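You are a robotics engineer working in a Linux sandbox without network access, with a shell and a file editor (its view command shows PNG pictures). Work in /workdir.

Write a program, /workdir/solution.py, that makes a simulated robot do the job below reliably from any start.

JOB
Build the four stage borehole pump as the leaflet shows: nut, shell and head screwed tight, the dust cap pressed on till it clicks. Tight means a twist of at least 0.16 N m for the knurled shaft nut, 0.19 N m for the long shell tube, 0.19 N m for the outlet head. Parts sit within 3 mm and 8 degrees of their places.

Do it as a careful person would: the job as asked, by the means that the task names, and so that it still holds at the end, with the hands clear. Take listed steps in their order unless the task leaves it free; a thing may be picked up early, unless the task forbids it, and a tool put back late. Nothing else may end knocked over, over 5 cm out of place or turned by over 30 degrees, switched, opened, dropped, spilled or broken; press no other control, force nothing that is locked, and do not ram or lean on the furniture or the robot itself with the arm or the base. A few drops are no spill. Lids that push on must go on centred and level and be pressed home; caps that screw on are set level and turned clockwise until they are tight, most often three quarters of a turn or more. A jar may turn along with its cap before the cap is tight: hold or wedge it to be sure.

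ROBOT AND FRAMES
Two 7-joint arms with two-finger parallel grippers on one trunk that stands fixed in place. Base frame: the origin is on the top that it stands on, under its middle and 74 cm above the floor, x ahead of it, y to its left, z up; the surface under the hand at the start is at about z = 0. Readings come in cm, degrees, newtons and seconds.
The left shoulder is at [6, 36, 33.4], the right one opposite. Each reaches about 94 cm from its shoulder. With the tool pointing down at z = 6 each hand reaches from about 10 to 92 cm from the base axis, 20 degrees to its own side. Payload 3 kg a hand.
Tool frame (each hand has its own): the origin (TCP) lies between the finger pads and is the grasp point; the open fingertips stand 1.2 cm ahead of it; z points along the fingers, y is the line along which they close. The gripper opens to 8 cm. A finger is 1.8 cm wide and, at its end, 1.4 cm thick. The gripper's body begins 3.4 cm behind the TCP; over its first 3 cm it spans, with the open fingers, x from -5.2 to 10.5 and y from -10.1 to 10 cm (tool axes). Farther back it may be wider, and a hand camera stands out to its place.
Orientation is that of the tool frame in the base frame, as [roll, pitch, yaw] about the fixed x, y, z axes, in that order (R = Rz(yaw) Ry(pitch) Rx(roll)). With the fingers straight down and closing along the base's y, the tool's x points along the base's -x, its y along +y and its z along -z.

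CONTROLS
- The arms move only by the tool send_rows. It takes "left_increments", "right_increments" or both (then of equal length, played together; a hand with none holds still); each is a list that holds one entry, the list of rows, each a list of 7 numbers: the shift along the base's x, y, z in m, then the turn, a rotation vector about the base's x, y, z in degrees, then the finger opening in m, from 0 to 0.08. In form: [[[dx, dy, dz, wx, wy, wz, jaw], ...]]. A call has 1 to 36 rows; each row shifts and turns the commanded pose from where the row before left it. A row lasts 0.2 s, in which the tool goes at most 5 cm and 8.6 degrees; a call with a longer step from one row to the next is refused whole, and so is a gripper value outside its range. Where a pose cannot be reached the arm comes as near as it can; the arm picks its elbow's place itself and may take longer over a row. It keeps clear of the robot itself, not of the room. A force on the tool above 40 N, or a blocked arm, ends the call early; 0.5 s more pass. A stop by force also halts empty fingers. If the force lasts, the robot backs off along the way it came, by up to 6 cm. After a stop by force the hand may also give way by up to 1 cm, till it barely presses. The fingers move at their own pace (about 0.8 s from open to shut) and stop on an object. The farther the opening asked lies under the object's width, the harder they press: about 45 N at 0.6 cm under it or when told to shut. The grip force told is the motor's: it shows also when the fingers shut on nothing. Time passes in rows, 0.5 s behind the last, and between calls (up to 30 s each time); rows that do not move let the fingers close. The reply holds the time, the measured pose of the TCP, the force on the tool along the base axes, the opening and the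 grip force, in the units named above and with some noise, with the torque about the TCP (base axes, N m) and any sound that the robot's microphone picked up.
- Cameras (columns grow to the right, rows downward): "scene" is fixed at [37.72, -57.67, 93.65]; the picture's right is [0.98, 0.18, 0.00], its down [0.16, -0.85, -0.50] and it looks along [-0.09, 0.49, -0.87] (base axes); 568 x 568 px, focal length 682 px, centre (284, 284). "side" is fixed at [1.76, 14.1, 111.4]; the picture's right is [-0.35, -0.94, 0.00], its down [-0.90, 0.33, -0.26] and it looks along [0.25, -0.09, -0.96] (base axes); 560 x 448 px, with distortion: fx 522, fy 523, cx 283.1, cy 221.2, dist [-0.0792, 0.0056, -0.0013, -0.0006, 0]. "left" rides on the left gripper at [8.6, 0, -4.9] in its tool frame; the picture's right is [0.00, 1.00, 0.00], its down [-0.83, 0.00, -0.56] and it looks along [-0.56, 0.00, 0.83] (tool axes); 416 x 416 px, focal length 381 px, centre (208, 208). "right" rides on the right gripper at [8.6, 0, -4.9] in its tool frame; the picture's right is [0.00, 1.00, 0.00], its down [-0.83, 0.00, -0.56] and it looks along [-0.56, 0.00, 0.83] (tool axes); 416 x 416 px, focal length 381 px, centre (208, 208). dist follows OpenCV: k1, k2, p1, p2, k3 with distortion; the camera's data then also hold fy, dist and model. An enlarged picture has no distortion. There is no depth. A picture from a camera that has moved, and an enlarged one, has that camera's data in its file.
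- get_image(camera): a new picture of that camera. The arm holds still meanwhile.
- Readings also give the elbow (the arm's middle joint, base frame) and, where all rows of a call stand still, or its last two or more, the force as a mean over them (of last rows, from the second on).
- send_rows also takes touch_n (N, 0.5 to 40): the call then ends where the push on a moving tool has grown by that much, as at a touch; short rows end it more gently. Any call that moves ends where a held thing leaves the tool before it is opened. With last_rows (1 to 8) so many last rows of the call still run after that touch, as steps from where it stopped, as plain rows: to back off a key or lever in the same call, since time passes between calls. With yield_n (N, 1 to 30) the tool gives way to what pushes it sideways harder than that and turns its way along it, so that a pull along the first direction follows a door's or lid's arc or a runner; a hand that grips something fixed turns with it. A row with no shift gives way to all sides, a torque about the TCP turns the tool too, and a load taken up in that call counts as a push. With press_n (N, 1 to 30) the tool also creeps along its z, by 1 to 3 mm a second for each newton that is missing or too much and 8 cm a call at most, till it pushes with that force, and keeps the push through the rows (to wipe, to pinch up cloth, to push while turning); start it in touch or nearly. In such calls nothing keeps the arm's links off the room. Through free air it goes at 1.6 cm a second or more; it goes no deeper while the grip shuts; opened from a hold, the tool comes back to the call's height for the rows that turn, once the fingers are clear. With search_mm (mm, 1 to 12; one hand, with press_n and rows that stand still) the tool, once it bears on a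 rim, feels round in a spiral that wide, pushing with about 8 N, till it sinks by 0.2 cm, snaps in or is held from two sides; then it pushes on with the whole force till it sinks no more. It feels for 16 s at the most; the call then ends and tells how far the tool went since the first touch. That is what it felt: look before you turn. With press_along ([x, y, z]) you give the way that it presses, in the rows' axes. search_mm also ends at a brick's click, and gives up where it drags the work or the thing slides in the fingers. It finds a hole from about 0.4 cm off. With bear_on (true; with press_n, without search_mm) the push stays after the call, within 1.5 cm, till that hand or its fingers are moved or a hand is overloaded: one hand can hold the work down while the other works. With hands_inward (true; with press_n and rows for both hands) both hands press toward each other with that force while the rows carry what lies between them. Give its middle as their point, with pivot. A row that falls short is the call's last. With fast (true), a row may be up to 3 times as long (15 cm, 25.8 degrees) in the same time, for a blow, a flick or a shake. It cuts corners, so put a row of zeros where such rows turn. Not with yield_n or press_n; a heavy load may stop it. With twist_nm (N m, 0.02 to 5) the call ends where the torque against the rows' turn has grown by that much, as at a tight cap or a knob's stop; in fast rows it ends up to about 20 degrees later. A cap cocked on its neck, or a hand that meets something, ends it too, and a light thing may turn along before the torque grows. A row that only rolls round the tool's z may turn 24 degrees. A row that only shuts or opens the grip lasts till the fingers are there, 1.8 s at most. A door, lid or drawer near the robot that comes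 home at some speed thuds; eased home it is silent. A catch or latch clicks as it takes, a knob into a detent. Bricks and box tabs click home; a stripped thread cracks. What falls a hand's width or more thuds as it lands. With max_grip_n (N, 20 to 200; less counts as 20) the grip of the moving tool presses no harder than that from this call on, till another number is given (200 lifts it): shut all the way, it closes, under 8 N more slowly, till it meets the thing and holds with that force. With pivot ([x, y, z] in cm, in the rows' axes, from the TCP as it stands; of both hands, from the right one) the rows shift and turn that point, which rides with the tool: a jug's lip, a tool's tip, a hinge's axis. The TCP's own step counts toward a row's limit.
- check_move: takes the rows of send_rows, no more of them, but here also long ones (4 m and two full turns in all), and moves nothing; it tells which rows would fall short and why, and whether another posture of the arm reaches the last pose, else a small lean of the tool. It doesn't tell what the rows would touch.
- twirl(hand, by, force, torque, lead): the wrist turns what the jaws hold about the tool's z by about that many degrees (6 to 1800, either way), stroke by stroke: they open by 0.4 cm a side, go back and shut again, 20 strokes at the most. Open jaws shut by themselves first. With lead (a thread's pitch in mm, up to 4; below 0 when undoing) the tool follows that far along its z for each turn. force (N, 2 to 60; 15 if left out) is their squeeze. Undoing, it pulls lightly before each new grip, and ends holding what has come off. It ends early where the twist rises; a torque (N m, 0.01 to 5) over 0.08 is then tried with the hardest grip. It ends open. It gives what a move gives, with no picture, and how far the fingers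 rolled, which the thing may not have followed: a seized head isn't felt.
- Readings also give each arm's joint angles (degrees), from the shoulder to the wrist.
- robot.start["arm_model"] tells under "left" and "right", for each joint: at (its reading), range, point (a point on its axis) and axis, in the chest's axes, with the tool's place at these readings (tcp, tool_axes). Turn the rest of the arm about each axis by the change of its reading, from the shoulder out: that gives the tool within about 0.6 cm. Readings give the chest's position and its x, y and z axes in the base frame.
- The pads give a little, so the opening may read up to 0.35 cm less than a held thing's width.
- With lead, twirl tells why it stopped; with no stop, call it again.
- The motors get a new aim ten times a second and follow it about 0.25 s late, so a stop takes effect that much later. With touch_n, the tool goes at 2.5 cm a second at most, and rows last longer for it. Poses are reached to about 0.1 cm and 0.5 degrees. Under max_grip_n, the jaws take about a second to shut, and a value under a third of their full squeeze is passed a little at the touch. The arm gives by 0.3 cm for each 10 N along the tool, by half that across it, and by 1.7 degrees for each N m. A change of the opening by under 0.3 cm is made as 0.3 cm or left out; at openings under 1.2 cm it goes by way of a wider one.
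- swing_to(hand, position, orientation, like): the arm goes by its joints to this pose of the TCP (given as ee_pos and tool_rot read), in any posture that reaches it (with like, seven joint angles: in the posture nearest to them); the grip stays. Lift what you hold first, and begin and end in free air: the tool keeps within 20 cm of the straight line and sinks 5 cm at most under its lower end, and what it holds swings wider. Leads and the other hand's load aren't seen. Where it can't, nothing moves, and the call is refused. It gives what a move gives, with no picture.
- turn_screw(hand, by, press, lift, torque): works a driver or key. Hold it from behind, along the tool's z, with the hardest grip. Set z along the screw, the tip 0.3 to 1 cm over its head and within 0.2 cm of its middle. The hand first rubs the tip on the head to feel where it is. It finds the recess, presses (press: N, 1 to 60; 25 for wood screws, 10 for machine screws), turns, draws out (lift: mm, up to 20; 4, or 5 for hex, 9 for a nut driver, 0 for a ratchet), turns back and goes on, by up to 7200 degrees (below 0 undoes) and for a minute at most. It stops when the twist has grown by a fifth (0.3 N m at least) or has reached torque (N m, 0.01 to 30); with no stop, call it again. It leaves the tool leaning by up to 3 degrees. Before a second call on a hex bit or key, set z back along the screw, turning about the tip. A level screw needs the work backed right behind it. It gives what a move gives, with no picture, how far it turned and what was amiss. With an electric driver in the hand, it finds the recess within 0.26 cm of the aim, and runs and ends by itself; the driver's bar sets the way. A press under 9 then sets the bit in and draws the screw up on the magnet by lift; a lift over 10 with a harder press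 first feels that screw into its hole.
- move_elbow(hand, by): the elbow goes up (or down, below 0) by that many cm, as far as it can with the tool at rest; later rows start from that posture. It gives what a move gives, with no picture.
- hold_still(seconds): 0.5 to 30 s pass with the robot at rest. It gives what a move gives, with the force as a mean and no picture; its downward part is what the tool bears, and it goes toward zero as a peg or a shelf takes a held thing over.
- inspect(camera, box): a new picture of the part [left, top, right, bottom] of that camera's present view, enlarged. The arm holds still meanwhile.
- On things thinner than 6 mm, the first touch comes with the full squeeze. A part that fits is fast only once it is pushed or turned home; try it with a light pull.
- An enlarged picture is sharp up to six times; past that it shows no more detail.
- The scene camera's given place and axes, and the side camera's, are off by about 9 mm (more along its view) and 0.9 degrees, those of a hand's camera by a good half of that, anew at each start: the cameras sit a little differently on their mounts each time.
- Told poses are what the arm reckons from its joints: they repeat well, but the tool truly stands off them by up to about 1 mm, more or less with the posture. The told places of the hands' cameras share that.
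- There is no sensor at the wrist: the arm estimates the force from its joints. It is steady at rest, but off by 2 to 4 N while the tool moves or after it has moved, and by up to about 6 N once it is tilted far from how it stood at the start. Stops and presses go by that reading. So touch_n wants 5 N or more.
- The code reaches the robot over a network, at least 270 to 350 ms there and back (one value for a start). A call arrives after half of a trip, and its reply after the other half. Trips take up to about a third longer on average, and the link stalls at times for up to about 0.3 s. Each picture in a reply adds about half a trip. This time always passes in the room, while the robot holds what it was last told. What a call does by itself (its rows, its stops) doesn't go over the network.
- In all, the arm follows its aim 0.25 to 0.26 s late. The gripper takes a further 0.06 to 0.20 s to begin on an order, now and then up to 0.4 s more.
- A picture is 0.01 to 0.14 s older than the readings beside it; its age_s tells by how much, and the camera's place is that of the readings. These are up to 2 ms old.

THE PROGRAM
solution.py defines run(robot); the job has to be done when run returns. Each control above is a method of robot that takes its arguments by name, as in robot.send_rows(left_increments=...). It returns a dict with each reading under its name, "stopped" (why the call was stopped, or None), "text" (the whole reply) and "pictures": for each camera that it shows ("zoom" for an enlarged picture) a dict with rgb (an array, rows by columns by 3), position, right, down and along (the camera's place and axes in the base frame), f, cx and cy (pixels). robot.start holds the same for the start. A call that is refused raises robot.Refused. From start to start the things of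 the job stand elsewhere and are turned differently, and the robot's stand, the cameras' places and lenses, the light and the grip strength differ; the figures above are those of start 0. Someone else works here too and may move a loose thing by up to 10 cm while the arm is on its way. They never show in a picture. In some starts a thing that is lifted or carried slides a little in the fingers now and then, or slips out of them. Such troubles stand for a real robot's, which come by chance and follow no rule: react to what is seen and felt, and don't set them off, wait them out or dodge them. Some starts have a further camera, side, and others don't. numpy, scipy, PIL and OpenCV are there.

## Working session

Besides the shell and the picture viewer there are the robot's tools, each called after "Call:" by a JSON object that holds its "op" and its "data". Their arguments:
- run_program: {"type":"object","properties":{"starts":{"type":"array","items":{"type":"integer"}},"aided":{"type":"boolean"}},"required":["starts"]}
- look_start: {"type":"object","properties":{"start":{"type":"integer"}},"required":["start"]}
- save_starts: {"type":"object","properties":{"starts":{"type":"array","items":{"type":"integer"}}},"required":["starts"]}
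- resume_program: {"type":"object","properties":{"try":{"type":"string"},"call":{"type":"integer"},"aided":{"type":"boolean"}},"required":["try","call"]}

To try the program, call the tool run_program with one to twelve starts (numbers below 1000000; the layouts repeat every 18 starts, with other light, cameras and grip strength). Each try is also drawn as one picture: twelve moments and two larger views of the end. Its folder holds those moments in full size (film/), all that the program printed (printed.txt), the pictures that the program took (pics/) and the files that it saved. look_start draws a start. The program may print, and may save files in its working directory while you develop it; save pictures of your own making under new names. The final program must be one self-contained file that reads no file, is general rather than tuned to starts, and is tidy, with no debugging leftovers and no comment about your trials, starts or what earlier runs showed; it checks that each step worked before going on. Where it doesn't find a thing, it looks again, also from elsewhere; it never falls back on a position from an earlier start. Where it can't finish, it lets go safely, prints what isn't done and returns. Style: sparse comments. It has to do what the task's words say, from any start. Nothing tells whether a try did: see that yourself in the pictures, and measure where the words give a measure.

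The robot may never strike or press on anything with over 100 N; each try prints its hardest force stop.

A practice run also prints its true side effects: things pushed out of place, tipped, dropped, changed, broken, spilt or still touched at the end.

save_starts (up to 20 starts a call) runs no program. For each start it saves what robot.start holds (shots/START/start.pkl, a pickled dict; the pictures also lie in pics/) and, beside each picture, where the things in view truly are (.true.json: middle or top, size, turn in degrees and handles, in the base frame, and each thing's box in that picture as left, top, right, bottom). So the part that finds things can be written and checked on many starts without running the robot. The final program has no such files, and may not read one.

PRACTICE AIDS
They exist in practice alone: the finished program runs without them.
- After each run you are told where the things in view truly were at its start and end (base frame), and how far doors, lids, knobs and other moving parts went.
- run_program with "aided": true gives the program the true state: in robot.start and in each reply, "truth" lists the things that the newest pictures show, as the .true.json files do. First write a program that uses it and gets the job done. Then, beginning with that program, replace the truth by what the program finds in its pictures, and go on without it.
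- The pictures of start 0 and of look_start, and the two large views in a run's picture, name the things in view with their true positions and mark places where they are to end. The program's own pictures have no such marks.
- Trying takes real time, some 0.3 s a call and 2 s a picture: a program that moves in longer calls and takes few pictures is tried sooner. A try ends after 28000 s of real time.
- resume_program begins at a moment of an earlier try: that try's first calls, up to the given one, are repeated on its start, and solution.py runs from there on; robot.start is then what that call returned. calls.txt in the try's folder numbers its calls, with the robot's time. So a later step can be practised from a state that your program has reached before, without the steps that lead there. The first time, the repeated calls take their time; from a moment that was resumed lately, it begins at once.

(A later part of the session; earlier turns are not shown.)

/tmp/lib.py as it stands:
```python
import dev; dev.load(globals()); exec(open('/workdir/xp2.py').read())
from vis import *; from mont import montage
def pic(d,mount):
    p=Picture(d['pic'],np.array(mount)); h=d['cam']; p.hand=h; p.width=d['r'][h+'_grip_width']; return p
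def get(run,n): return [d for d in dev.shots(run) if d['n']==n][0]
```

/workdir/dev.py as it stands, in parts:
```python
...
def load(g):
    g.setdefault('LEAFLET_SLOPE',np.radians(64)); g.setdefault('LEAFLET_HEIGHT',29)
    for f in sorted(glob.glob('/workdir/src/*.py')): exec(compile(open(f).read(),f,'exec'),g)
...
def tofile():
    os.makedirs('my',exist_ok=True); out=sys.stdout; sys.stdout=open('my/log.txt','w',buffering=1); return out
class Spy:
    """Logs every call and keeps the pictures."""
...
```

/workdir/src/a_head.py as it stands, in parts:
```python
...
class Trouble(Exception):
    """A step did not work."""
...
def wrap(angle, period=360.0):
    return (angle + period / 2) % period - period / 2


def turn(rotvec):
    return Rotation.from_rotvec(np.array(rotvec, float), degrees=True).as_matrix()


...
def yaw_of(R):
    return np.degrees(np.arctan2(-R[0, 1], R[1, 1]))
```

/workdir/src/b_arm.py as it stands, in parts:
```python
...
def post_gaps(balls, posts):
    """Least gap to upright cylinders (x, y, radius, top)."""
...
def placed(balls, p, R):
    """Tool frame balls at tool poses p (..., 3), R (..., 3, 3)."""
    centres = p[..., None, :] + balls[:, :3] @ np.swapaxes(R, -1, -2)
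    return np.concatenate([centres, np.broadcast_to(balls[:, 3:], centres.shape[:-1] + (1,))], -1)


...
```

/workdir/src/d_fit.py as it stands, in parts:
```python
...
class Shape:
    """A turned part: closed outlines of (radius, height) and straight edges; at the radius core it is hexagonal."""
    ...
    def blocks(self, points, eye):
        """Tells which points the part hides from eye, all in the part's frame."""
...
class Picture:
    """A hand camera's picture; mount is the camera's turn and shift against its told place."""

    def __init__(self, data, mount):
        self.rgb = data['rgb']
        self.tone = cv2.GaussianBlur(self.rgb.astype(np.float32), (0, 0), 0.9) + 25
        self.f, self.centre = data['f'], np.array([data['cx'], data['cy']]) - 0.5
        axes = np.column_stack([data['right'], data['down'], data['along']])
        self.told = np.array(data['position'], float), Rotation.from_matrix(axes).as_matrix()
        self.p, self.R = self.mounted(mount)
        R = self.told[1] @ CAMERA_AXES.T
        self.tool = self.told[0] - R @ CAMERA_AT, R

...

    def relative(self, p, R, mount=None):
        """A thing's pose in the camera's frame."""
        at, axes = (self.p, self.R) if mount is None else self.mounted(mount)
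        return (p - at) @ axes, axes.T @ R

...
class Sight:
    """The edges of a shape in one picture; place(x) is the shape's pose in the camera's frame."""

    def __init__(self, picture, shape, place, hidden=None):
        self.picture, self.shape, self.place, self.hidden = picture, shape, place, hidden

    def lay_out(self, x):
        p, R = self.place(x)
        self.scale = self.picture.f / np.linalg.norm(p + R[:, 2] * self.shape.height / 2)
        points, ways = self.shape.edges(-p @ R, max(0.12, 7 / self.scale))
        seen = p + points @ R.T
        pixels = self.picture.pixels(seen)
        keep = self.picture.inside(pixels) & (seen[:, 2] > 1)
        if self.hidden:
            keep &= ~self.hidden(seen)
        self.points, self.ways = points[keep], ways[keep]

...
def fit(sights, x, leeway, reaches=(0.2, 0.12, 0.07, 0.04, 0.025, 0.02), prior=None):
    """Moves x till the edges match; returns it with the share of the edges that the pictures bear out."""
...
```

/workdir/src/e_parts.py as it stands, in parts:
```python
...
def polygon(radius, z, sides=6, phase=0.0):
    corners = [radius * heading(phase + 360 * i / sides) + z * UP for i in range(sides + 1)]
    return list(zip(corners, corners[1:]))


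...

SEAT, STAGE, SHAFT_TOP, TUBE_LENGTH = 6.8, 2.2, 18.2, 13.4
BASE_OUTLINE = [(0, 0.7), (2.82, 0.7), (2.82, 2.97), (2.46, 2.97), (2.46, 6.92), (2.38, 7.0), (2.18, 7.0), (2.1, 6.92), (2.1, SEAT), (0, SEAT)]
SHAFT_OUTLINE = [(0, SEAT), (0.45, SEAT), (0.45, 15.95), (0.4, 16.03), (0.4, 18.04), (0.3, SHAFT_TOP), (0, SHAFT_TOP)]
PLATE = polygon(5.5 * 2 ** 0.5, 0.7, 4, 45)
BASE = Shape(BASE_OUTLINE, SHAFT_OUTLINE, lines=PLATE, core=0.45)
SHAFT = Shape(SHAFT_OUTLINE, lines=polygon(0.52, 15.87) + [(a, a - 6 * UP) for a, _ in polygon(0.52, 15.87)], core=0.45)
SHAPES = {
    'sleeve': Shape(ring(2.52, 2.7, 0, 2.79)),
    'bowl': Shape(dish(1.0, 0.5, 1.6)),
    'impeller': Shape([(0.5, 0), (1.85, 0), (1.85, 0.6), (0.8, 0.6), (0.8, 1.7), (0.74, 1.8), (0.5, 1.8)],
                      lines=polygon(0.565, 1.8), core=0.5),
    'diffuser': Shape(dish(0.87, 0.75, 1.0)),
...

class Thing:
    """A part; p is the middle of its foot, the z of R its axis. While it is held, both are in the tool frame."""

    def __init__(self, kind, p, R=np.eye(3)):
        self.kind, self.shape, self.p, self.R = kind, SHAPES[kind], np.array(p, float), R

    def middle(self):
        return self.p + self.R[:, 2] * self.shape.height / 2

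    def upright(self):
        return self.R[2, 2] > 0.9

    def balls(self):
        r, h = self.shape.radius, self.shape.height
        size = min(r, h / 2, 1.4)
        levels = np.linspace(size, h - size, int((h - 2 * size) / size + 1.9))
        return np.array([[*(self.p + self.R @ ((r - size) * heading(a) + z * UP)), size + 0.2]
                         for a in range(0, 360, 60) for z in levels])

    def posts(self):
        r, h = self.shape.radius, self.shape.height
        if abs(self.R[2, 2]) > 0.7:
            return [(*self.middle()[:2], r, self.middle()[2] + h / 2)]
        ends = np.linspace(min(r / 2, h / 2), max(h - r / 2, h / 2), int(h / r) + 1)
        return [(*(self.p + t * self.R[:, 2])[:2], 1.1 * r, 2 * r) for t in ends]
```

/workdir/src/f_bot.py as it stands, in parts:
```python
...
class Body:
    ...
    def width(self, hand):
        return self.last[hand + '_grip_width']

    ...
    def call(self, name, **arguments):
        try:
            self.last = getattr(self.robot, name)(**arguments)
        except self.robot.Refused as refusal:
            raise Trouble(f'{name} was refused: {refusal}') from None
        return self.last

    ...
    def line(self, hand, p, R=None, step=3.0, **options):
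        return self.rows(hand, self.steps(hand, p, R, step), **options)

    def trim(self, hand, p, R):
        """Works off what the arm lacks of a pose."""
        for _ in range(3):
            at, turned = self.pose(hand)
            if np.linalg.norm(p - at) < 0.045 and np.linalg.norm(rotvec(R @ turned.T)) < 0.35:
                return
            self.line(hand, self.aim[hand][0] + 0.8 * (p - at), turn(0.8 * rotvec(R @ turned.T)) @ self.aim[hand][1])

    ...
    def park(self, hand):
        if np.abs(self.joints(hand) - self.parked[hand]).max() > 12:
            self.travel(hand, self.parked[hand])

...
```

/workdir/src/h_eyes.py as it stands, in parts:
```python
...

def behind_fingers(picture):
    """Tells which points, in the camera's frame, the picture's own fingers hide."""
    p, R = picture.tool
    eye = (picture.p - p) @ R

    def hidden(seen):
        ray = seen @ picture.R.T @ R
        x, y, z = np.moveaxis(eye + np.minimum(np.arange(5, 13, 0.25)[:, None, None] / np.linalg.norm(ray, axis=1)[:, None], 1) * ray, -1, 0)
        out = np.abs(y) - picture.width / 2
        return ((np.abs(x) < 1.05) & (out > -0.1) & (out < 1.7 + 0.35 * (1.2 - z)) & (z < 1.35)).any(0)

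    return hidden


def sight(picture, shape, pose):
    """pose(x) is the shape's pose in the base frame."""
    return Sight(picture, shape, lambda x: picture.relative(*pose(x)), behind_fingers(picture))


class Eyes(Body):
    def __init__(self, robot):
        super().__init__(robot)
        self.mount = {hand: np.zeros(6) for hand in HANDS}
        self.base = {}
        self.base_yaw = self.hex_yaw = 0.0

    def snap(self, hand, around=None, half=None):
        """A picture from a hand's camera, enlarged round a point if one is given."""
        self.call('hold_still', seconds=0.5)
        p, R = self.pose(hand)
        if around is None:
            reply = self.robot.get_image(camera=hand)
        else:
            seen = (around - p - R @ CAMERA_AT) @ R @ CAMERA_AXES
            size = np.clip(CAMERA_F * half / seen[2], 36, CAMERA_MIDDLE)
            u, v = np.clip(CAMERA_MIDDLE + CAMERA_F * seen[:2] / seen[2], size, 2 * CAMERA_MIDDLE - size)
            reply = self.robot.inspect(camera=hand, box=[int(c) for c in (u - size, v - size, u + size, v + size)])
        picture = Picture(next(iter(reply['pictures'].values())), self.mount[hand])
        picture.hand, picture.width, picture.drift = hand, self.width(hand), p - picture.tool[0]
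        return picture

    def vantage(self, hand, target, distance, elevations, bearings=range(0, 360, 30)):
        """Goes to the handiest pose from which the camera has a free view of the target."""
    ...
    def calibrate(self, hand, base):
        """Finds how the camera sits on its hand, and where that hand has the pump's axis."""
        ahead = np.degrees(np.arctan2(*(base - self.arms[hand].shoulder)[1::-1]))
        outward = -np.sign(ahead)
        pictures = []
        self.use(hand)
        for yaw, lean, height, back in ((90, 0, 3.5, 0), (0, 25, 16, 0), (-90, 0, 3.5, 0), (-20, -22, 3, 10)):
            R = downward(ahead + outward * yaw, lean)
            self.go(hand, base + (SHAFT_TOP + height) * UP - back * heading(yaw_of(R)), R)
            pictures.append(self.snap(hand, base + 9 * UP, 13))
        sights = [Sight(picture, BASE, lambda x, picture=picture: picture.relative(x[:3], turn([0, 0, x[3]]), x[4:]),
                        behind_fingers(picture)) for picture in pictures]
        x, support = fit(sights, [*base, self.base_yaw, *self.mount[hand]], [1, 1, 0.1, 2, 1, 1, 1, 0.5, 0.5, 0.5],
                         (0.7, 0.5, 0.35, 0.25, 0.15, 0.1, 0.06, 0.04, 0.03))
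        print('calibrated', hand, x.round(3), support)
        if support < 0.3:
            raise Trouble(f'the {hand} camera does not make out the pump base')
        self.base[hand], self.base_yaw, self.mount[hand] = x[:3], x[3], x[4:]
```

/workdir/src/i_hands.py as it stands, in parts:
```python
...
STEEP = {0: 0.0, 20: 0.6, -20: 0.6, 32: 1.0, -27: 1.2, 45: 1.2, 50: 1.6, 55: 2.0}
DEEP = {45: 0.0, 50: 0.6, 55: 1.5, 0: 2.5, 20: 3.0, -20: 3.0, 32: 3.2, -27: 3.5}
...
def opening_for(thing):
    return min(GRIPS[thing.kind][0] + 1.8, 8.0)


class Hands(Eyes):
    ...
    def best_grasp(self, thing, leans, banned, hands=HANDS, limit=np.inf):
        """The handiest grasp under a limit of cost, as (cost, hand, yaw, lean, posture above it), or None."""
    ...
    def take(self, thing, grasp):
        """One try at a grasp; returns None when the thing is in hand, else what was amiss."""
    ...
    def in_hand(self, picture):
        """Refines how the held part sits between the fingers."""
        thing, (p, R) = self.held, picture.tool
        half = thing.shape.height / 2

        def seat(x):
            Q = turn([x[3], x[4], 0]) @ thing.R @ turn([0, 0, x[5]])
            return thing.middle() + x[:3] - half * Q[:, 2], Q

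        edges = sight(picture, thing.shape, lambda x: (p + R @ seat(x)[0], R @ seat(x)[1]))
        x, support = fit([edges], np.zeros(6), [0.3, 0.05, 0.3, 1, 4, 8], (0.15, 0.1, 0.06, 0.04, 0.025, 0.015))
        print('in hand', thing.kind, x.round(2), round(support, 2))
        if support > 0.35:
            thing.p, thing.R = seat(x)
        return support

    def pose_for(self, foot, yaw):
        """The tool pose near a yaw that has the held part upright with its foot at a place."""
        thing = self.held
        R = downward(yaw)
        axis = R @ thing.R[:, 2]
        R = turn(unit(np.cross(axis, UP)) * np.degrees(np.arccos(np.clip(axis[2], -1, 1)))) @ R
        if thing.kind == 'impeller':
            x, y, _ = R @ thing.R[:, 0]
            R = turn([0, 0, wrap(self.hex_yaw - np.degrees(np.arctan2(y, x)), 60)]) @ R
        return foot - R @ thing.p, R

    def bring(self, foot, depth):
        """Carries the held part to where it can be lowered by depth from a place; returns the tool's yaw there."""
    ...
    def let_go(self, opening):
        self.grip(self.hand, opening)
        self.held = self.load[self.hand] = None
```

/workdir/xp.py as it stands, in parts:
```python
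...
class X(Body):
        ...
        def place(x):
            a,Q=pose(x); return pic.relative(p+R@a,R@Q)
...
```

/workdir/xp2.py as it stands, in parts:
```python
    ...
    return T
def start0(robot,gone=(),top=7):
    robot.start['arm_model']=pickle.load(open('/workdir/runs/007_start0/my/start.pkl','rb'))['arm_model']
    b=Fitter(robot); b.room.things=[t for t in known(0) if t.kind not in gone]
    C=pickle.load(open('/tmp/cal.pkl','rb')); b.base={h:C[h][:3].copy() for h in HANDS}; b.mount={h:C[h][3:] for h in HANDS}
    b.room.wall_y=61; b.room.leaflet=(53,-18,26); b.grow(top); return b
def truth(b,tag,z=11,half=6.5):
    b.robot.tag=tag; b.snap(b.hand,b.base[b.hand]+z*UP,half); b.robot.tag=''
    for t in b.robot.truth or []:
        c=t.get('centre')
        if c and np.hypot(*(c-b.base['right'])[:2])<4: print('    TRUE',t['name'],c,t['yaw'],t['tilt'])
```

View /workdir/v/a.png

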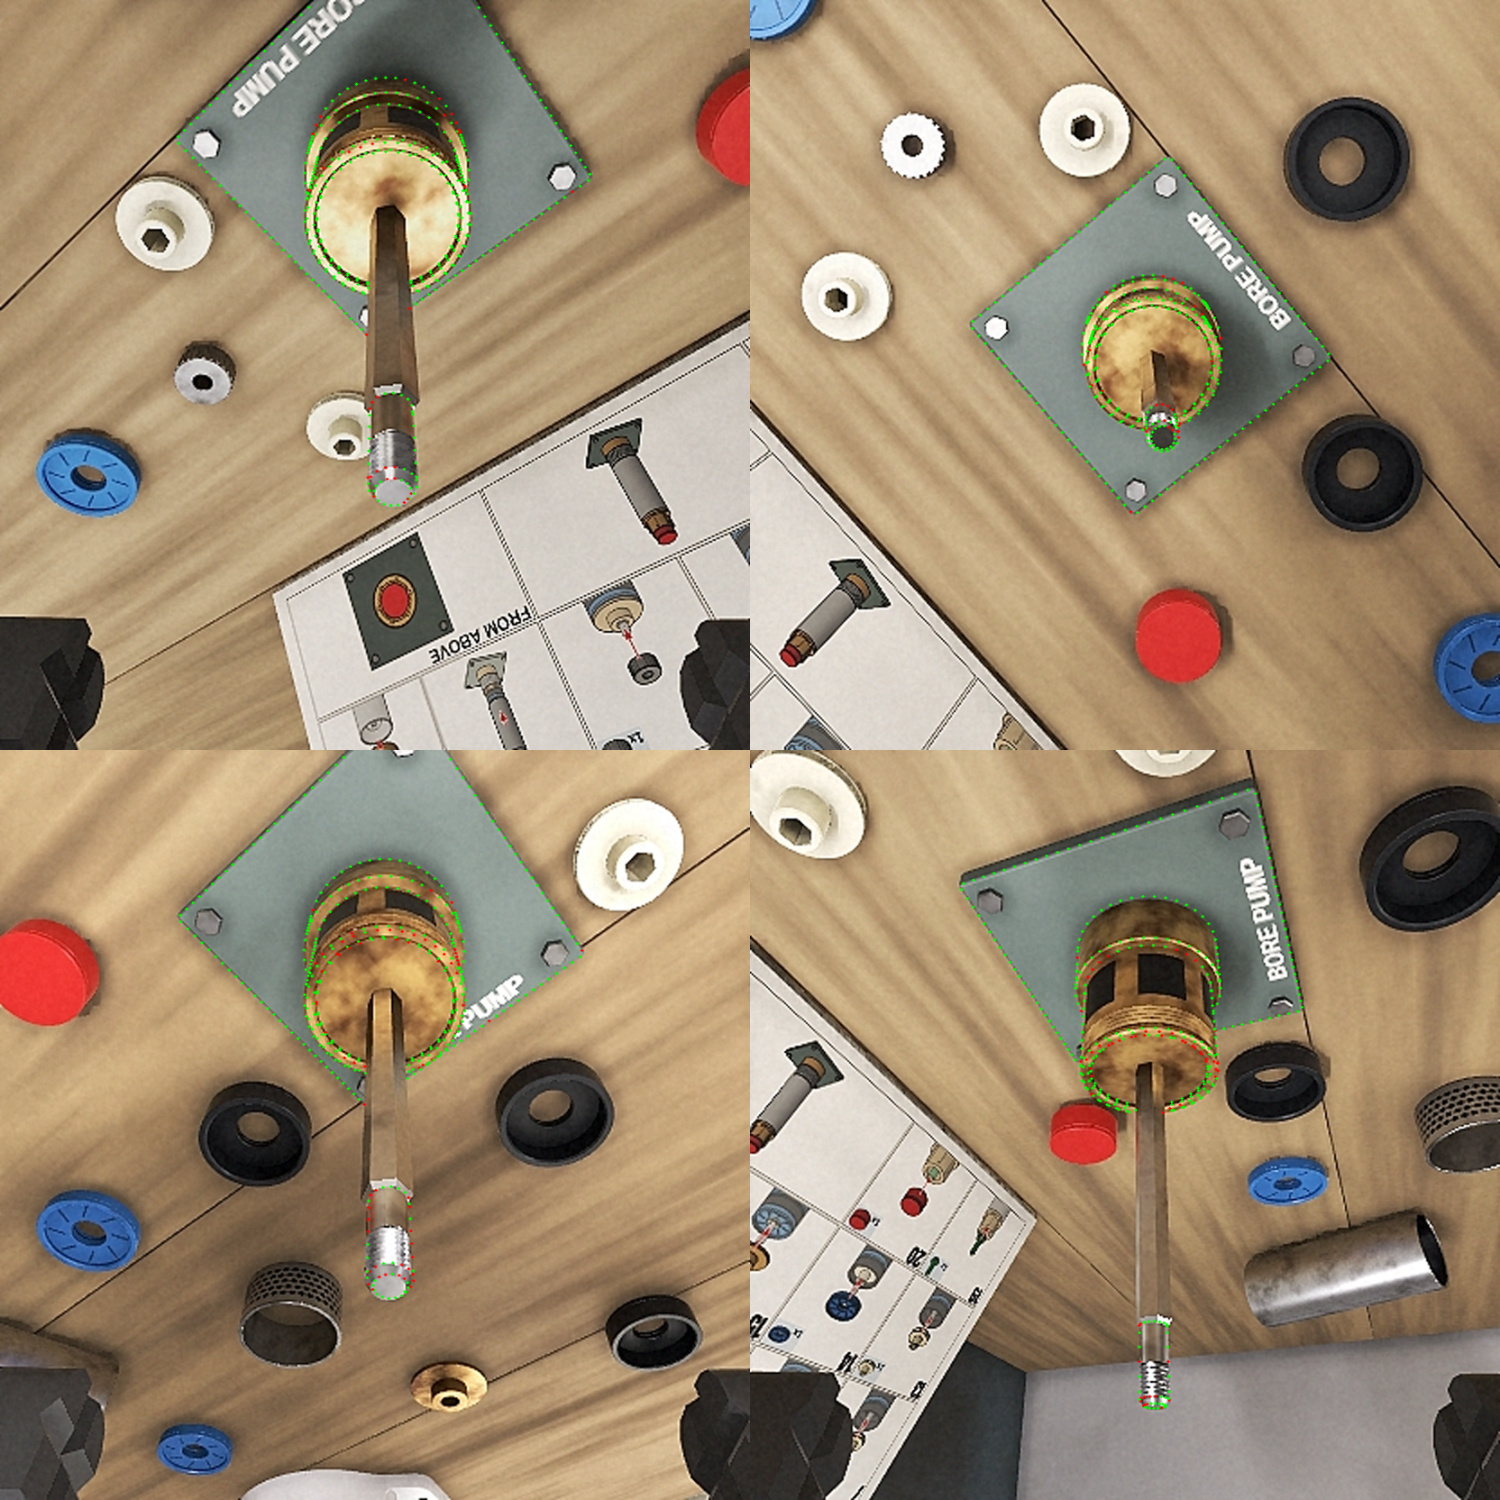

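```bash
cd /workdir; python3 - <<'E'
def sub(f,a,b):
    s=open(f).read(); assert a in s,(f,a); open(f,'w').write(s.replace(a,b))
sub('src/d_fit.py',"def __init__(self, picture, shape, place, hidden=None):\n        self.picture, self.shape, self.place, self.hidden = picture, shape, place, hidden",
"def __init__(self, picture, shape, place, covers=()):\n        self.picture, self.shape, self.place, self.covers = picture, shape, place, covers")
sub('src/d_fit.py',"""        if self.hidden:
            keep &= ~self.hidden(seen)
""","""        keep &= ~self.picture.behind_fingers(seen)
        for shape, p, R in self.covers:
            p, R = self.picture.relative(p, R)
            keep[keep] = ~shape.blocks((seen[keep] - p) @ R, -p @ R)
""")
sub('src/d_fit.py','''    """The edges of a shape in one picture; place(x) is the shape's pose in the camera's frame."""''',
'''    """The edges of a shape in one picture; place(x) is its pose in the camera's frame, covers are (shape, p, R) around it."""''')
sub('src/d_fit.py',"def __init__(self, data, mount):\n        self.rgb = data['rgb']","def __init__(self, data, mount, width):\n        self.rgb, self.width = data['rgb'], width")
sub('src/d_fit.py','''    def relative(self, p, R, mount=None):''','''    def behind_fingers(self, seen):
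        p, R = self.tool
        ray = seen @ self.R.T @ R
        share = np.minimum(np.arange(5, 13, 0.25)[:, None] / np.linalg.norm(ray, axis=1), 1)
        x, y, z = np.moveaxis((self.p - p) @ R + share[..., None] * ray, -1, 0)
        out = np.abs(y) - self.width / 2
        return ((np.abs(x) < 1.05) & (out > -0.1) & (out < 2.1 - 0.35 * z) & (z < 1.35)).any(0)

    def relative(self, p, R, mount=None):''')
s=open('src/e_parts.py').read()
a=s.index("PLATE = "); e=s.index("SHAPES = {")
s=s[:a]+"PLATE = polygon(5.5 * 2 ** 0.5, 0.7, 4, 45)\n"+s[e:]
s=s.replace("SEAT, STAGE, SHAFT_TOP, TUBE_LENGTH = 6.8, 2.2, 18.2, 13.4","SEAT, STAGE, HEX_TOP, SHAFT_TOP, TUBE_LENGTH = 6.8, 2.2, 15.87, 18.2, 13.4")
s=s.replace('''

class Thing:''','''

def hexagon(phase):
    top = polygon(0.52, HEX_TOP, phase=phase)
    return top + [(a, a * [1, 1, 0] + SEAT * UP) for a, _ in top]


def pump_shape(parts=(), phase=None):
    """The base with the parts (kind, height) that are on it."""
    outlines = [outline + [0, z] for kind, z in parts for outline in SHAPES[kind].outlines]
    return Shape(BASE_OUTLINE, SHAFT_OUTLINE, *outlines, lines=PLATE + ([] if phase is None else hexagon(phase)), core=0.45)


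class Thing:''')
open('src/e_parts.py','w').write(s)
s=open('src/h_eyes.py').read()
a=s.index("def behind_fingers("); e=s.index("class Eyes(")
s=s[:a]+'''def sight(picture, shape, pose, *covers):
    """pose(x) is the shape's pose in the base frame."""
    return Sight(picture, shape, lambda x: picture.relative(*pose(x)), covers)


'''+s[e:]
s=s.replace("self.mount[hand])\n        picture.hand, picture.width, picture.drift = hand, self.width(hand), p - picture.tool[0]","self.mount[hand], self.width(hand))\n        picture.drift = p - picture.tool[0]")
s=s.replace("self.base_yaw = self.hex_yaw = 0.0","self.base_yaw, self.phase = 0.0, None")
a=s.index("        sights = [Sight(picture, BASE")
s=s[:a]+'''
        def sights(shape):
            return [Sight(picture, shape, lambda x, picture=picture: picture.relative(x[:3], turn([0, 0, x[3]]), x[4:]))
                    for picture in pictures]

        guess, leeway = np.r_[base[:2], 0, self.base_yaw, np.zeros(6)], np.array([1, 1, 0.01, 2, 1, 1, 1, 0.5, 0.5, 0.5])
        x, support = fit(sights(pump_shape()), guess, leeway, (0.7, 0.5, 0.35, 0.25, 0.15, 0.1, 0.06))
        if self.phase is None:
            phases = np.arange(0, 60, 3)
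            marks = [fit(sights(Shape(SHAFT_OUTLINE, lines=hexagon(phase), core=0.45)), x, leeway / 100, [0.02])[1] for phase in phases]
            self.phase = phases[np.argmax(ndimage.gaussian_filter1d(marks, 1, mode='wrap'))]
            print('phase', self.phase, np.round(marks, 2))
        x, support = fit(sights(pump_shape((), self.phase)), x, leeway, (0.06, 0.04, 0.03), guess)
        print('calibrated', hand, x.round(3), support)
        if support < 0.3:
            raise Trouble(f'the {hand} camera does not make out the pump base')
        self.base[hand], self.base_yaw, self.mount[hand] = x[:3], x[3], x[4:]


'''
open('src/h_eyes.py','w').write(s)
sub('src/i_hands.py',"wrap(self.hex_yaw - np","wrap(self.base_yaw + self.phase - np")
sub('src/i_hands.py','''        x, support = fit([edges], np.zeros(6), [0.3, 0.05, 0.3, 1, 4, 8], (0.15, 0.1, 0.06, 0.04, 0.025, 0.015))
''','''        x, support = fit([edges], np.zeros(6), [0.2, 0.05, 0.02, 0.5, 1, 8], (0.15, 0.1, 0.06, 0.04, 0.025, 0.02))
        slid, better = fit([edges], np.zeros(6), [0.5, 0.05, 0.5, 1, 8, 8], (0.3, 0.2, 0.15, 0.1, 0.06, 0.04, 0.025, 0.02))
        print('   loose', slid.round(2), round(better, 2))
        if better > support + 0.06:
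            x, support = slid, better
''')
E
cat > src/j_job.py <<'E'
# ---------------------------------------------------------------- the job

STACK = ([('sleeve', 3.0)] + [(kind, SEAT + rise + STAGE * stage) for stage in range(4)
                              for kind, rise in (('bowl', 0), ('impeller', 0.5), ('diffuser', 1.4))] + [('bearing', SEAT + 4 * STAGE)])


class Fitter(Hands):
    def __init__(self, robot):
        super().__init__(robot)
        self.fitted, self.pump = [], None

    def note(self, *parts):
        self.fitted += parts
        self.pump = pump_shape(self.fitted, self.phase)
        x, y, _ = self.base[self.hand]
        tops = [(x, y, SHAPES[kind].radius + 0.1, z + SHAPES[kind].height) for kind, z in self.fitted[-3:]]
        self.room.pump = [(x, y, 7.8, 1.2), (x, y, 2.85, 7), (x, y, 0.55, SHAFT_TOP)] + tops

    def fetch(self, kind, leans):
        banned = {}
        for _ in range(8):
            best = None
            for thing in [thing for thing in self.room.things if thing.kind == kind]:
                grasp = self.best_grasp(thing, leans, banned.get(thing, ()), limit=best[1][0] if best else np.inf)
                best = (thing, grasp) if grasp else best
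            if best is None:
                raise Trouble(f'no way to take a {kind}')
            thing, grasp = best
            print('==', kind, thing.p.round(1), np.round(grasp[0], 2), grasp[1:4], grasp[4].round())
            amiss = self.take(thing, grasp)
            if amiss is None:
                return
            print('amiss', amiss)
            if amiss in ('barred', 'blocked'):
                banned.setdefault(thing, []).append(grasp[1:4])
        raise Trouble(f'could not take a {kind}')

    def pump_sight(self, picture, *covers):
        return sight(picture, self.pump, lambda x: (self.base[self.hand] + x[:3], turn([0, 0, self.base_yaw])), *covers)

    def align(self, height, yaw):
        """Looks at the held part and the pump, and puts the part's foot on the axis; returns the tool's place for a foot at 0."""
        hand, thing = self.hand, self.held
        picture = self.snap(hand)
        self.in_hand(picture)
        p, R = picture.tool
        edges = self.pump_sight(picture, (thing.shape, p + R @ thing.p, R @ thing.R))
        shift, support = fit([edges], np.zeros(3), [0.06, 0.06, 0.02], (0.12, 0.08, 0.05, 0.03))
        print('pump', shift.round(2), round(support, 2))
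        p, R = self.pose_for(self.base[hand] + shift * (support > 0.25) + picture.drift, yaw)
        self.line(hand, p + height * UP, R)
        self.trim(hand, p + height * UP, R)
        return p

    def sink(self, zero, height, step, force=7):
        """Lowers the held part's foot to a height or till it touches; returns how high it is then."""
        hand = self.hand
        self.line(hand, self.aim[hand][0] - (self.pose(hand)[0][2] - zero[2] - height) * UP, step=step, touch_n=force)
        return self.pose(hand)[0][2] - zero[2]

    def lowest(self, seat):
        """How far down the shaft the held part's foot goes before it is let go: the shaft's tip must not meet the hand."""
        seat += 0.9 if self.held.kind == 'impeller' else 0.35
        for z in np.arange(SHAFT_TOP, seat, -0.1):
            p, R = self.pose_for((z - 0.1) * UP, 0)
            if post_gaps(placed(HAND_BALLS, p, R), [(0, 0, 0.5, SHAFT_TOP)]).min() < 0.05:
                return z
        return seat

    def measure(self, kind, seat):
        """Looks from two sides at a part on the pump; returns its shift, its tilt and how well the pictures bear that out."""
        hand, shape = self.hand, SHAPES[kind]
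        base = self.base[hand]
        top, pictures = base + (seat + shape.height / 2) * UP, []
        bearings = np.arange(0, 360, 20)
        for _ in range(2):
            self.vantage(hand, top, max(17, self.pump.height - seat + 13), (48, 56), bearings)
            pictures.append(self.snap(hand, top, max(5.5, shape.height / 2 + 2)))
            bearings = yaw_of(self.pose(hand)[1]) + np.array([-110, -90, -70, 70, 90, 110])
        upright = turn([0, 0, self.base_yaw + self.phase])

        def pose(x):
            R = turn([x[6], x[7], 0]) @ upright @ turn([0, 0, x[8]])
            return top + x[:3] + x[3:6] - R[:, 2] * shape.height / 2, R

        own = [sight(picture, shape, pose, (self.pump, base, np.eye(3))) for picture in pictures]
        rest = [self.pump_sight(picture, (shape, *pose(np.zeros(9)))) for picture in pictures]
        x, _ = fit(own + rest, np.zeros(9), [0.06, 0.06, 0.03, 0.4, 0.4, 0.4, 6, 6, 8], (0.2, 0.12, 0.07, 0.04, 0.03))
        support = np.concatenate([edges.support for edges in own]).mean()
        print('measured', kind, x.round(2), round(support, 2))
        return x[3:6], np.hypot(x[6], x[7]), support

    def thread_on(self, kind, seat):
        self.fetch(kind, DEEP if seat < 11.5 and kind != 'impeller' else STEEP)
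        hand, clear = self.hand, SHAFT_TOP + 0.5
        yaw = self.bring(self.base[hand] + (SHAFT_TOP + 3) * UP, SHAFT_TOP + 3 - self.lowest(seat))
        zero = self.align(clear, yaw)
        low = self.lowest(seat)
        reached = self.sink(zero, max(low, HEX_TOP - 1.2), 0.25)
        if reached > low + 0.2 and not self.last['stopped']:
            reached = self.sink(zero, low, 0.5)
        print('lowered', kind, 'seat', seat, 'low', round(low, 2), 'at', round(reached, 2), bool(self.last['stopped']))
        self.let_go(opening_for(self.held) - 0.6)
        self.line(hand, zero + (clear + 2) * UP)
        self.measure(kind, seat)
        self.note((kind, seat))


E
python3 - <<'E'
s=open('/workdir/xp2.py').read()
s=s.replace("def start0(robot,gone=(),top=7):","def start0(robot,gone=(),fitted=()):").replace("b.grow(top); return b","b.phase=0; b.note(*fitted); return b")
s=s[:s.index("def truth")]+'''def truth(b):
    for t in sorted(b.robot.truth or [],key=lambda t:-t.get('centre',[0,0,0])[2]):
        c=t.get('centre')
        if c and np.hypot(*(c-b.base['right'])[:2])<4: print('    TRUE',t['name'],c,t['yaw'],t['tilt']); break
'''
open('/workdir/xp2.py','w').write(s)
s=open('/tmp/lib.py').read()
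s=s.replace("p=Picture(d['pic'],np.array(mount)); h=d['cam']; p.hand=h; p.width=d['r'][h+'_grip_width']; return p","return Picture(d['pic'],np.array(mount),d['r'][d['cam']+'_grip_width'])")
open('/tmp/lib.py','w').write(s)
E
cp /tmp/lib.py /workdir/lib.py
cat > solution.py <<'E'
import sys; sys.path.insert(0,'/workdir')
import dev; dev.load(globals()); exec(open('/workdir/xp2.py').read())
def run(robot):
    con=dev.tofile(); robot=dev.Spy(robot,calls=700,seconds=1500); b=start0(robot); b.phase=None
    for h in ('left','right'):
        b.mount[h]=np.zeros(6); robot.tag='cal'; b.calibrate(h,np.array([38.9,3.6,0]))
    b.note(); pickle.dump((b.base,b.mount,b.base_yaw,b.phase),open('cal.pkl','wb'))
    for kind,seat in STACK:
        robot.tag=kind; b.thread_on(kind,seat); truth(b)
    b.park(b.hand); b.call('hold_still',seconds=.5)
E
```

```text
(no output)
```

Call:
{"op": "run_program", "data": {"starts": [0], "aided": true}}

```text
start 0: the program crashed; ended at 582 s after 316 calls; force stops 0; side effects: none; picture: runs/020_start0/film.png
truly, at the start (base frame, cm): strainer sleeve middle [25.7, 20.9, 1.4], turned -80.0 degrees; stage bowl middle [11.4, -8.1, 0.8], turned 74.0 degrees; stage impeller middle [47.3, -5.7, 0.9], turned 15.0 degrees; diffuser plate middle [19.4, 36.0, 0.5], turned 58.0 degrees; stage bowl middle [27.6, 3.3, 0.8], turned -58.0 degrees; stage impeller middle [37.9, -36.4, 0.9], turned -25.0 degrees; diffuser plate middle [36.2, 25.2, 0.5], turned 114.0 degrees; stage bowl middle [35.1, 14.2, 0.8], turned 64.0 degrees; stage impeller middle [27.2, -25.3, 0.9], turned 167.0 degrees; diffuser plate middle [3.7, -21.6, 0.5], turned -147.0 degrees; stage bowl middle [11.3, 6.8, 0.8], turned -146.0 degrees; stage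 impeller middle [35.0, -4.5, 0.9], turned -165.0 degrees; diffuser plate middle [41.3, -17.5, 0.5], turned -23.0 degrees; top bearing middle [14.0, 19.0, 0.7], turned 58.0 degrees; check valve middle [32.7, -17.5, 2.1], turned -96.0 degrees; knurled shaft nut middle [40.8, -8.4, 0.6], turned -108.0 degrees
truly, at the end (base frame, cm): strainer sleeve middle [38.5, 4.0, 4.4], turned -68.0 degrees; stage bowl middle [38.6, 4.1, 9.8], turned 132.0 degrees; stage impeller middle [38.5, 4.0, 8.2], turned 29.0 degrees; diffuser plate middle [19.4, 36.0, 0.5], turned 58.0 degrees; stage bowl middle [27.6, 3.3, 0.8], turned -58.0 degrees; stage impeller middle [47.1, -34.0, 0.9], turned -23.0 degrees; diffuser plate middle [38.5, 4.0, 10.9], turned 94.0 degrees; stage bowl middle [38.5, 4.0, 7.6], turned 24.0 degrees; stage impeller middle [38.5, 4.0, 10.4], turned -148.0 degrees; diffuser plate middle [3.7, -21.6, 0.5], turned -147.0 degrees; stage bowl middle [38.5, 4.0, 12.0], turned -176.0 degrees; stage impeller middle [35.0, -4.5, 0.9], turned -165.0 degrees; diffuser plate middle [38.5, 4.1, 8.7], turned -14.0 degrees; top bearing middle [14.0, 19.0, 0.7], turned 58.0 degrees; check valve middle [32.7, -17.5, 2.1], turned -96.0 degrees; knurled shaft nut middle [40.8, -8.4, 0.6], turned -108.0 degrees
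Traceback (most recent call last):
  File "solution.py", line 9, in run
    robot.tag=kind; b.thread_on(kind,seat); truth(b)
                    ~~~~~~~~~~~^^^^^^^^^^^
  File "/workdir/src/j_job.py", line 94, in thread_on
    self.fetch(kind, DEEP if seat < 11.5 and kind != 'impeller' else STEEP)
    ~~~~~~~~~~^^^^^^^^^^^^^^^^^^^^^^^^^^^^^^^^^^^^^^^^^^^^^^^^^^^^^^^^^^^^^
  File "/workdir/src/j_job.py", line 36, in fetch
    raise Trouble(f'could not take a {kind}')
<run_path>.Trouble: could not take a impeller
```

```bash
cd /workdir; grep -v "^  \[\|>> stopped in\|   loose\|^located" runs/020_start0/my/log.txt | cut -c1-150; tail -2 runs/020_start0/calls.txt
```

```text
phase 0 [0.58 0.57 0.54 0.49 0.44 0.42 0.4  0.39 0.38 0.37 0.37 0.37 0.38 0.38 0.41 0.43 0.45 0.51 0.55 0.57]
calibrated left [38.48  3.97  0.01  0.24 -0.17  0.66  0.07  0.22  0.11 -0.56] 0.6025350466484577
calibrated right [38.4   3.95 -0.01  0.3  -0.16 -0.31 -0.15 -0.22  0.04  0.47] 0.636639497632196
== sleeve [25.7 20.9  0. ] 0.54 ('right', 50, 45) [ 60.  67.  12.  47.   3. 110.  19.]
in hand sleeve [ 0.05 -0.02 -0.18 -0.03 -0.53 -0.  ] 0.79
pump [ 0.05  0.04 -0.01] 0.64
lowered sleeve seat 3.0 low 6.6 at 6.62 False
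measured sleeve [-0.01 -0.    0.04  0.01  0.01 -0.11 -2.48 -0.51 -4.44] 0.6
    TRUE strainer sleeve [38.5, 4.0, 4.4] -68.0 0
== bowl [35.1 14.2  0. ] 1.15 ('right', 100, 45) [ 70.  58.   1.  67. -21.  96. -24.]
in hand bowl [-0.1  -0.04 -0.06 -0.1   0.31 -0.06] 0.71
pump [ 0.05  0.04 -0.01] 0.58
lowered bowl seat 6.8 low 7.5 at 7.49 False
measured bowl [-0.03 -0.01  0.07  0.03  0.01 -0.02 -0.49  0.13  4.87] 0.64
    TRUE stage bowl [38.5, 4.0, 7.6] 24.0 0
== impeller [47.3 -5.7  0. ] 0.02 ('right', 350, 0) [ 37.  18.  -0. 135.   0.  27.  46.]
in hand impeller [ 0.07 -0.03 -0.14  0.06  0.26 -1.49] 0.6
pump [ 0.05 -0.01  0.  ] 0.68
lowered impeller seat 7.3 low 13.5 at 13.47 False
measured impeller [ 0.02  0.    0.05 -0.03 -0.02  0.02 -0.86  0.32 -1.25] 0.59
    TRUE stage impeller [38.5, 4.0, 8.2] 29.0 0
== diffuser [ 41.3 -17.5   0. ] 0.83 ('right', 50, 45) [ 35.  32.  -1. 114. -11.  78.  -9.]
in hand diffuser [-0.03 -0.03 -0.03  0.01 -0.77 -0.04] 0.71
pump [ 0.06  0.07 -0.  ] 0.65
lowered diffuser seat 8.2 low 8.55 at 8.57 False
measured diffuser [ 0.01  0.02  0.01  0.03  0.03 -0.02  0.18 -0.03  0.01] 0.67
    TRUE diffuser plate [38.5, 4.0, 8.7] -14.0 0
== bowl [11.4 -8.1  0. ] 1.38 ('right', 10, 45) [-15.  29.  64. 153.   5.  49.  39.]
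amiss lost
== bowl [11.3 -8.1  0.1] 1.36 ('right', 10, 45) [-16.  29.  64. 153.   5.  49.  39.]
in hand bowl [ 0.01 -0.03 -0.    0.05  0.32 -0.  ] 0.71
pump [ 0.07  0.07 -0.  ] 0.66
lowered bowl seat 9.0 low 9.35 at 9.37 False
measured bowl [ 0.01  0.    0.03  0.04  0.04 -0.02 -0.27 -0.09  0.03] 0.67
    TRUE stage bowl [38.6, 4.1, 9.8] 132.0 0
== impeller [ 27.2 -25.3   0. ] 0.57 ('left', 280, 0) [ 72.  35.  -1. 105.   1.  40. -10.]
in hand impeller [ 0.12 -0.03 -0.13 -0.13  0.91 -0.57] 0.6
pump [0.03 0.02 0.  ] 0.59
lowered impeller seat 9.5 low 13.5 at 15.81 True
measured impeller [ 0.04  0.03  0.02 -0.01 -0.05  0.02 -0.22  0.82 -0.1 ] 0.52
    TRUE stage impeller [38.5, 4.0, 10.4] -148.0 0
== diffuser [36.2 25.2  0. ] 0.57 ('left', 340, 45) [ 20.  24.   0. 128.  -0.  72.  -0.]
in hand diffuser [-0.01 -0.02 -0.03  0.04 -0.74 -0.04] 0.58
pump [ 0.01 -0.03 -0.  ] 0.56
lowered diffuser seat 10.399999999999999 low 10.75 at 10.68 False
measured diffuser [ 0.03  0.03  0.01 -0.01  0.    0.01 -0.18  0.07 -0.01] 0.71
    TRUE diffuser plate [38.5, 4.0, 10.9] 94.0 0
== bowl [11.3  6.8  0. ] 2.58 ('left', 350, 45) [-12.  29.  62. 151.   6.  49.  39.]
in hand bowl [-0.03 -0.02 -0.15 -0.62  0.38  0.  ] 0.67
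pump [ 0.05 -0.04 -0.  ] 0.52
lowered bowl seat 11.2 low 11.55 at 11.52 False
measured bowl [ 0.01  0.03  0.01 -0.01 -0.06 -0.01  0.27  0.41 -0.05] 0.64
    TRUE stage bowl [38.5, 4.0, 12.0] -176.0 0
== impeller [ 37.9 -36.4   0. ] 0.65 ('left', 110, 20) [  66.   48.    1.   88.    2.   24. -186.]
amiss lost
== impeller [ 37.9 -36.5   0. ] 0.65 ('left', 110, 20) [  65.   48.    1.   88.    2.   24. -186.]
amiss unseen
== impeller [ 37.9 -36.5   0. ] 0.65 ('left', 110, 20) [  65.   48.    1.   88.    2.   24. -186.]
amiss unseen
== impeller [ 37.9 -36.5   0. ] 0.65 ('left', 110, 20) [  65.   48.    1.   88.    2.   24. -186.]
amiss unseen
== impeller [ 37.9 -36.5   0. ] 0.65 ('left', 110, 20) [  65.   48.    1.   88.    2.   24. -186.]
amiss unseen
== impeller [ 37.9 -36.5   0. ] 0.65 ('left', 110, 20) [  65.   48.    1.   88.    2.   24. -186.]
amiss unseen
== impeller [ 37.9 -36.5   0. ] 0.65 ('left', 110, 20) [  65.   48.    1.   88.    2.   24. -186.]
amiss unseen
== impeller [ 37.9 -36.5   0. ] 0.65 ('left', 110, 20) [  65.   48.    1.   88.    2.   24. -186.]
amiss unseen
315 581.5 s hold_still
316 582.0 s inspect
```

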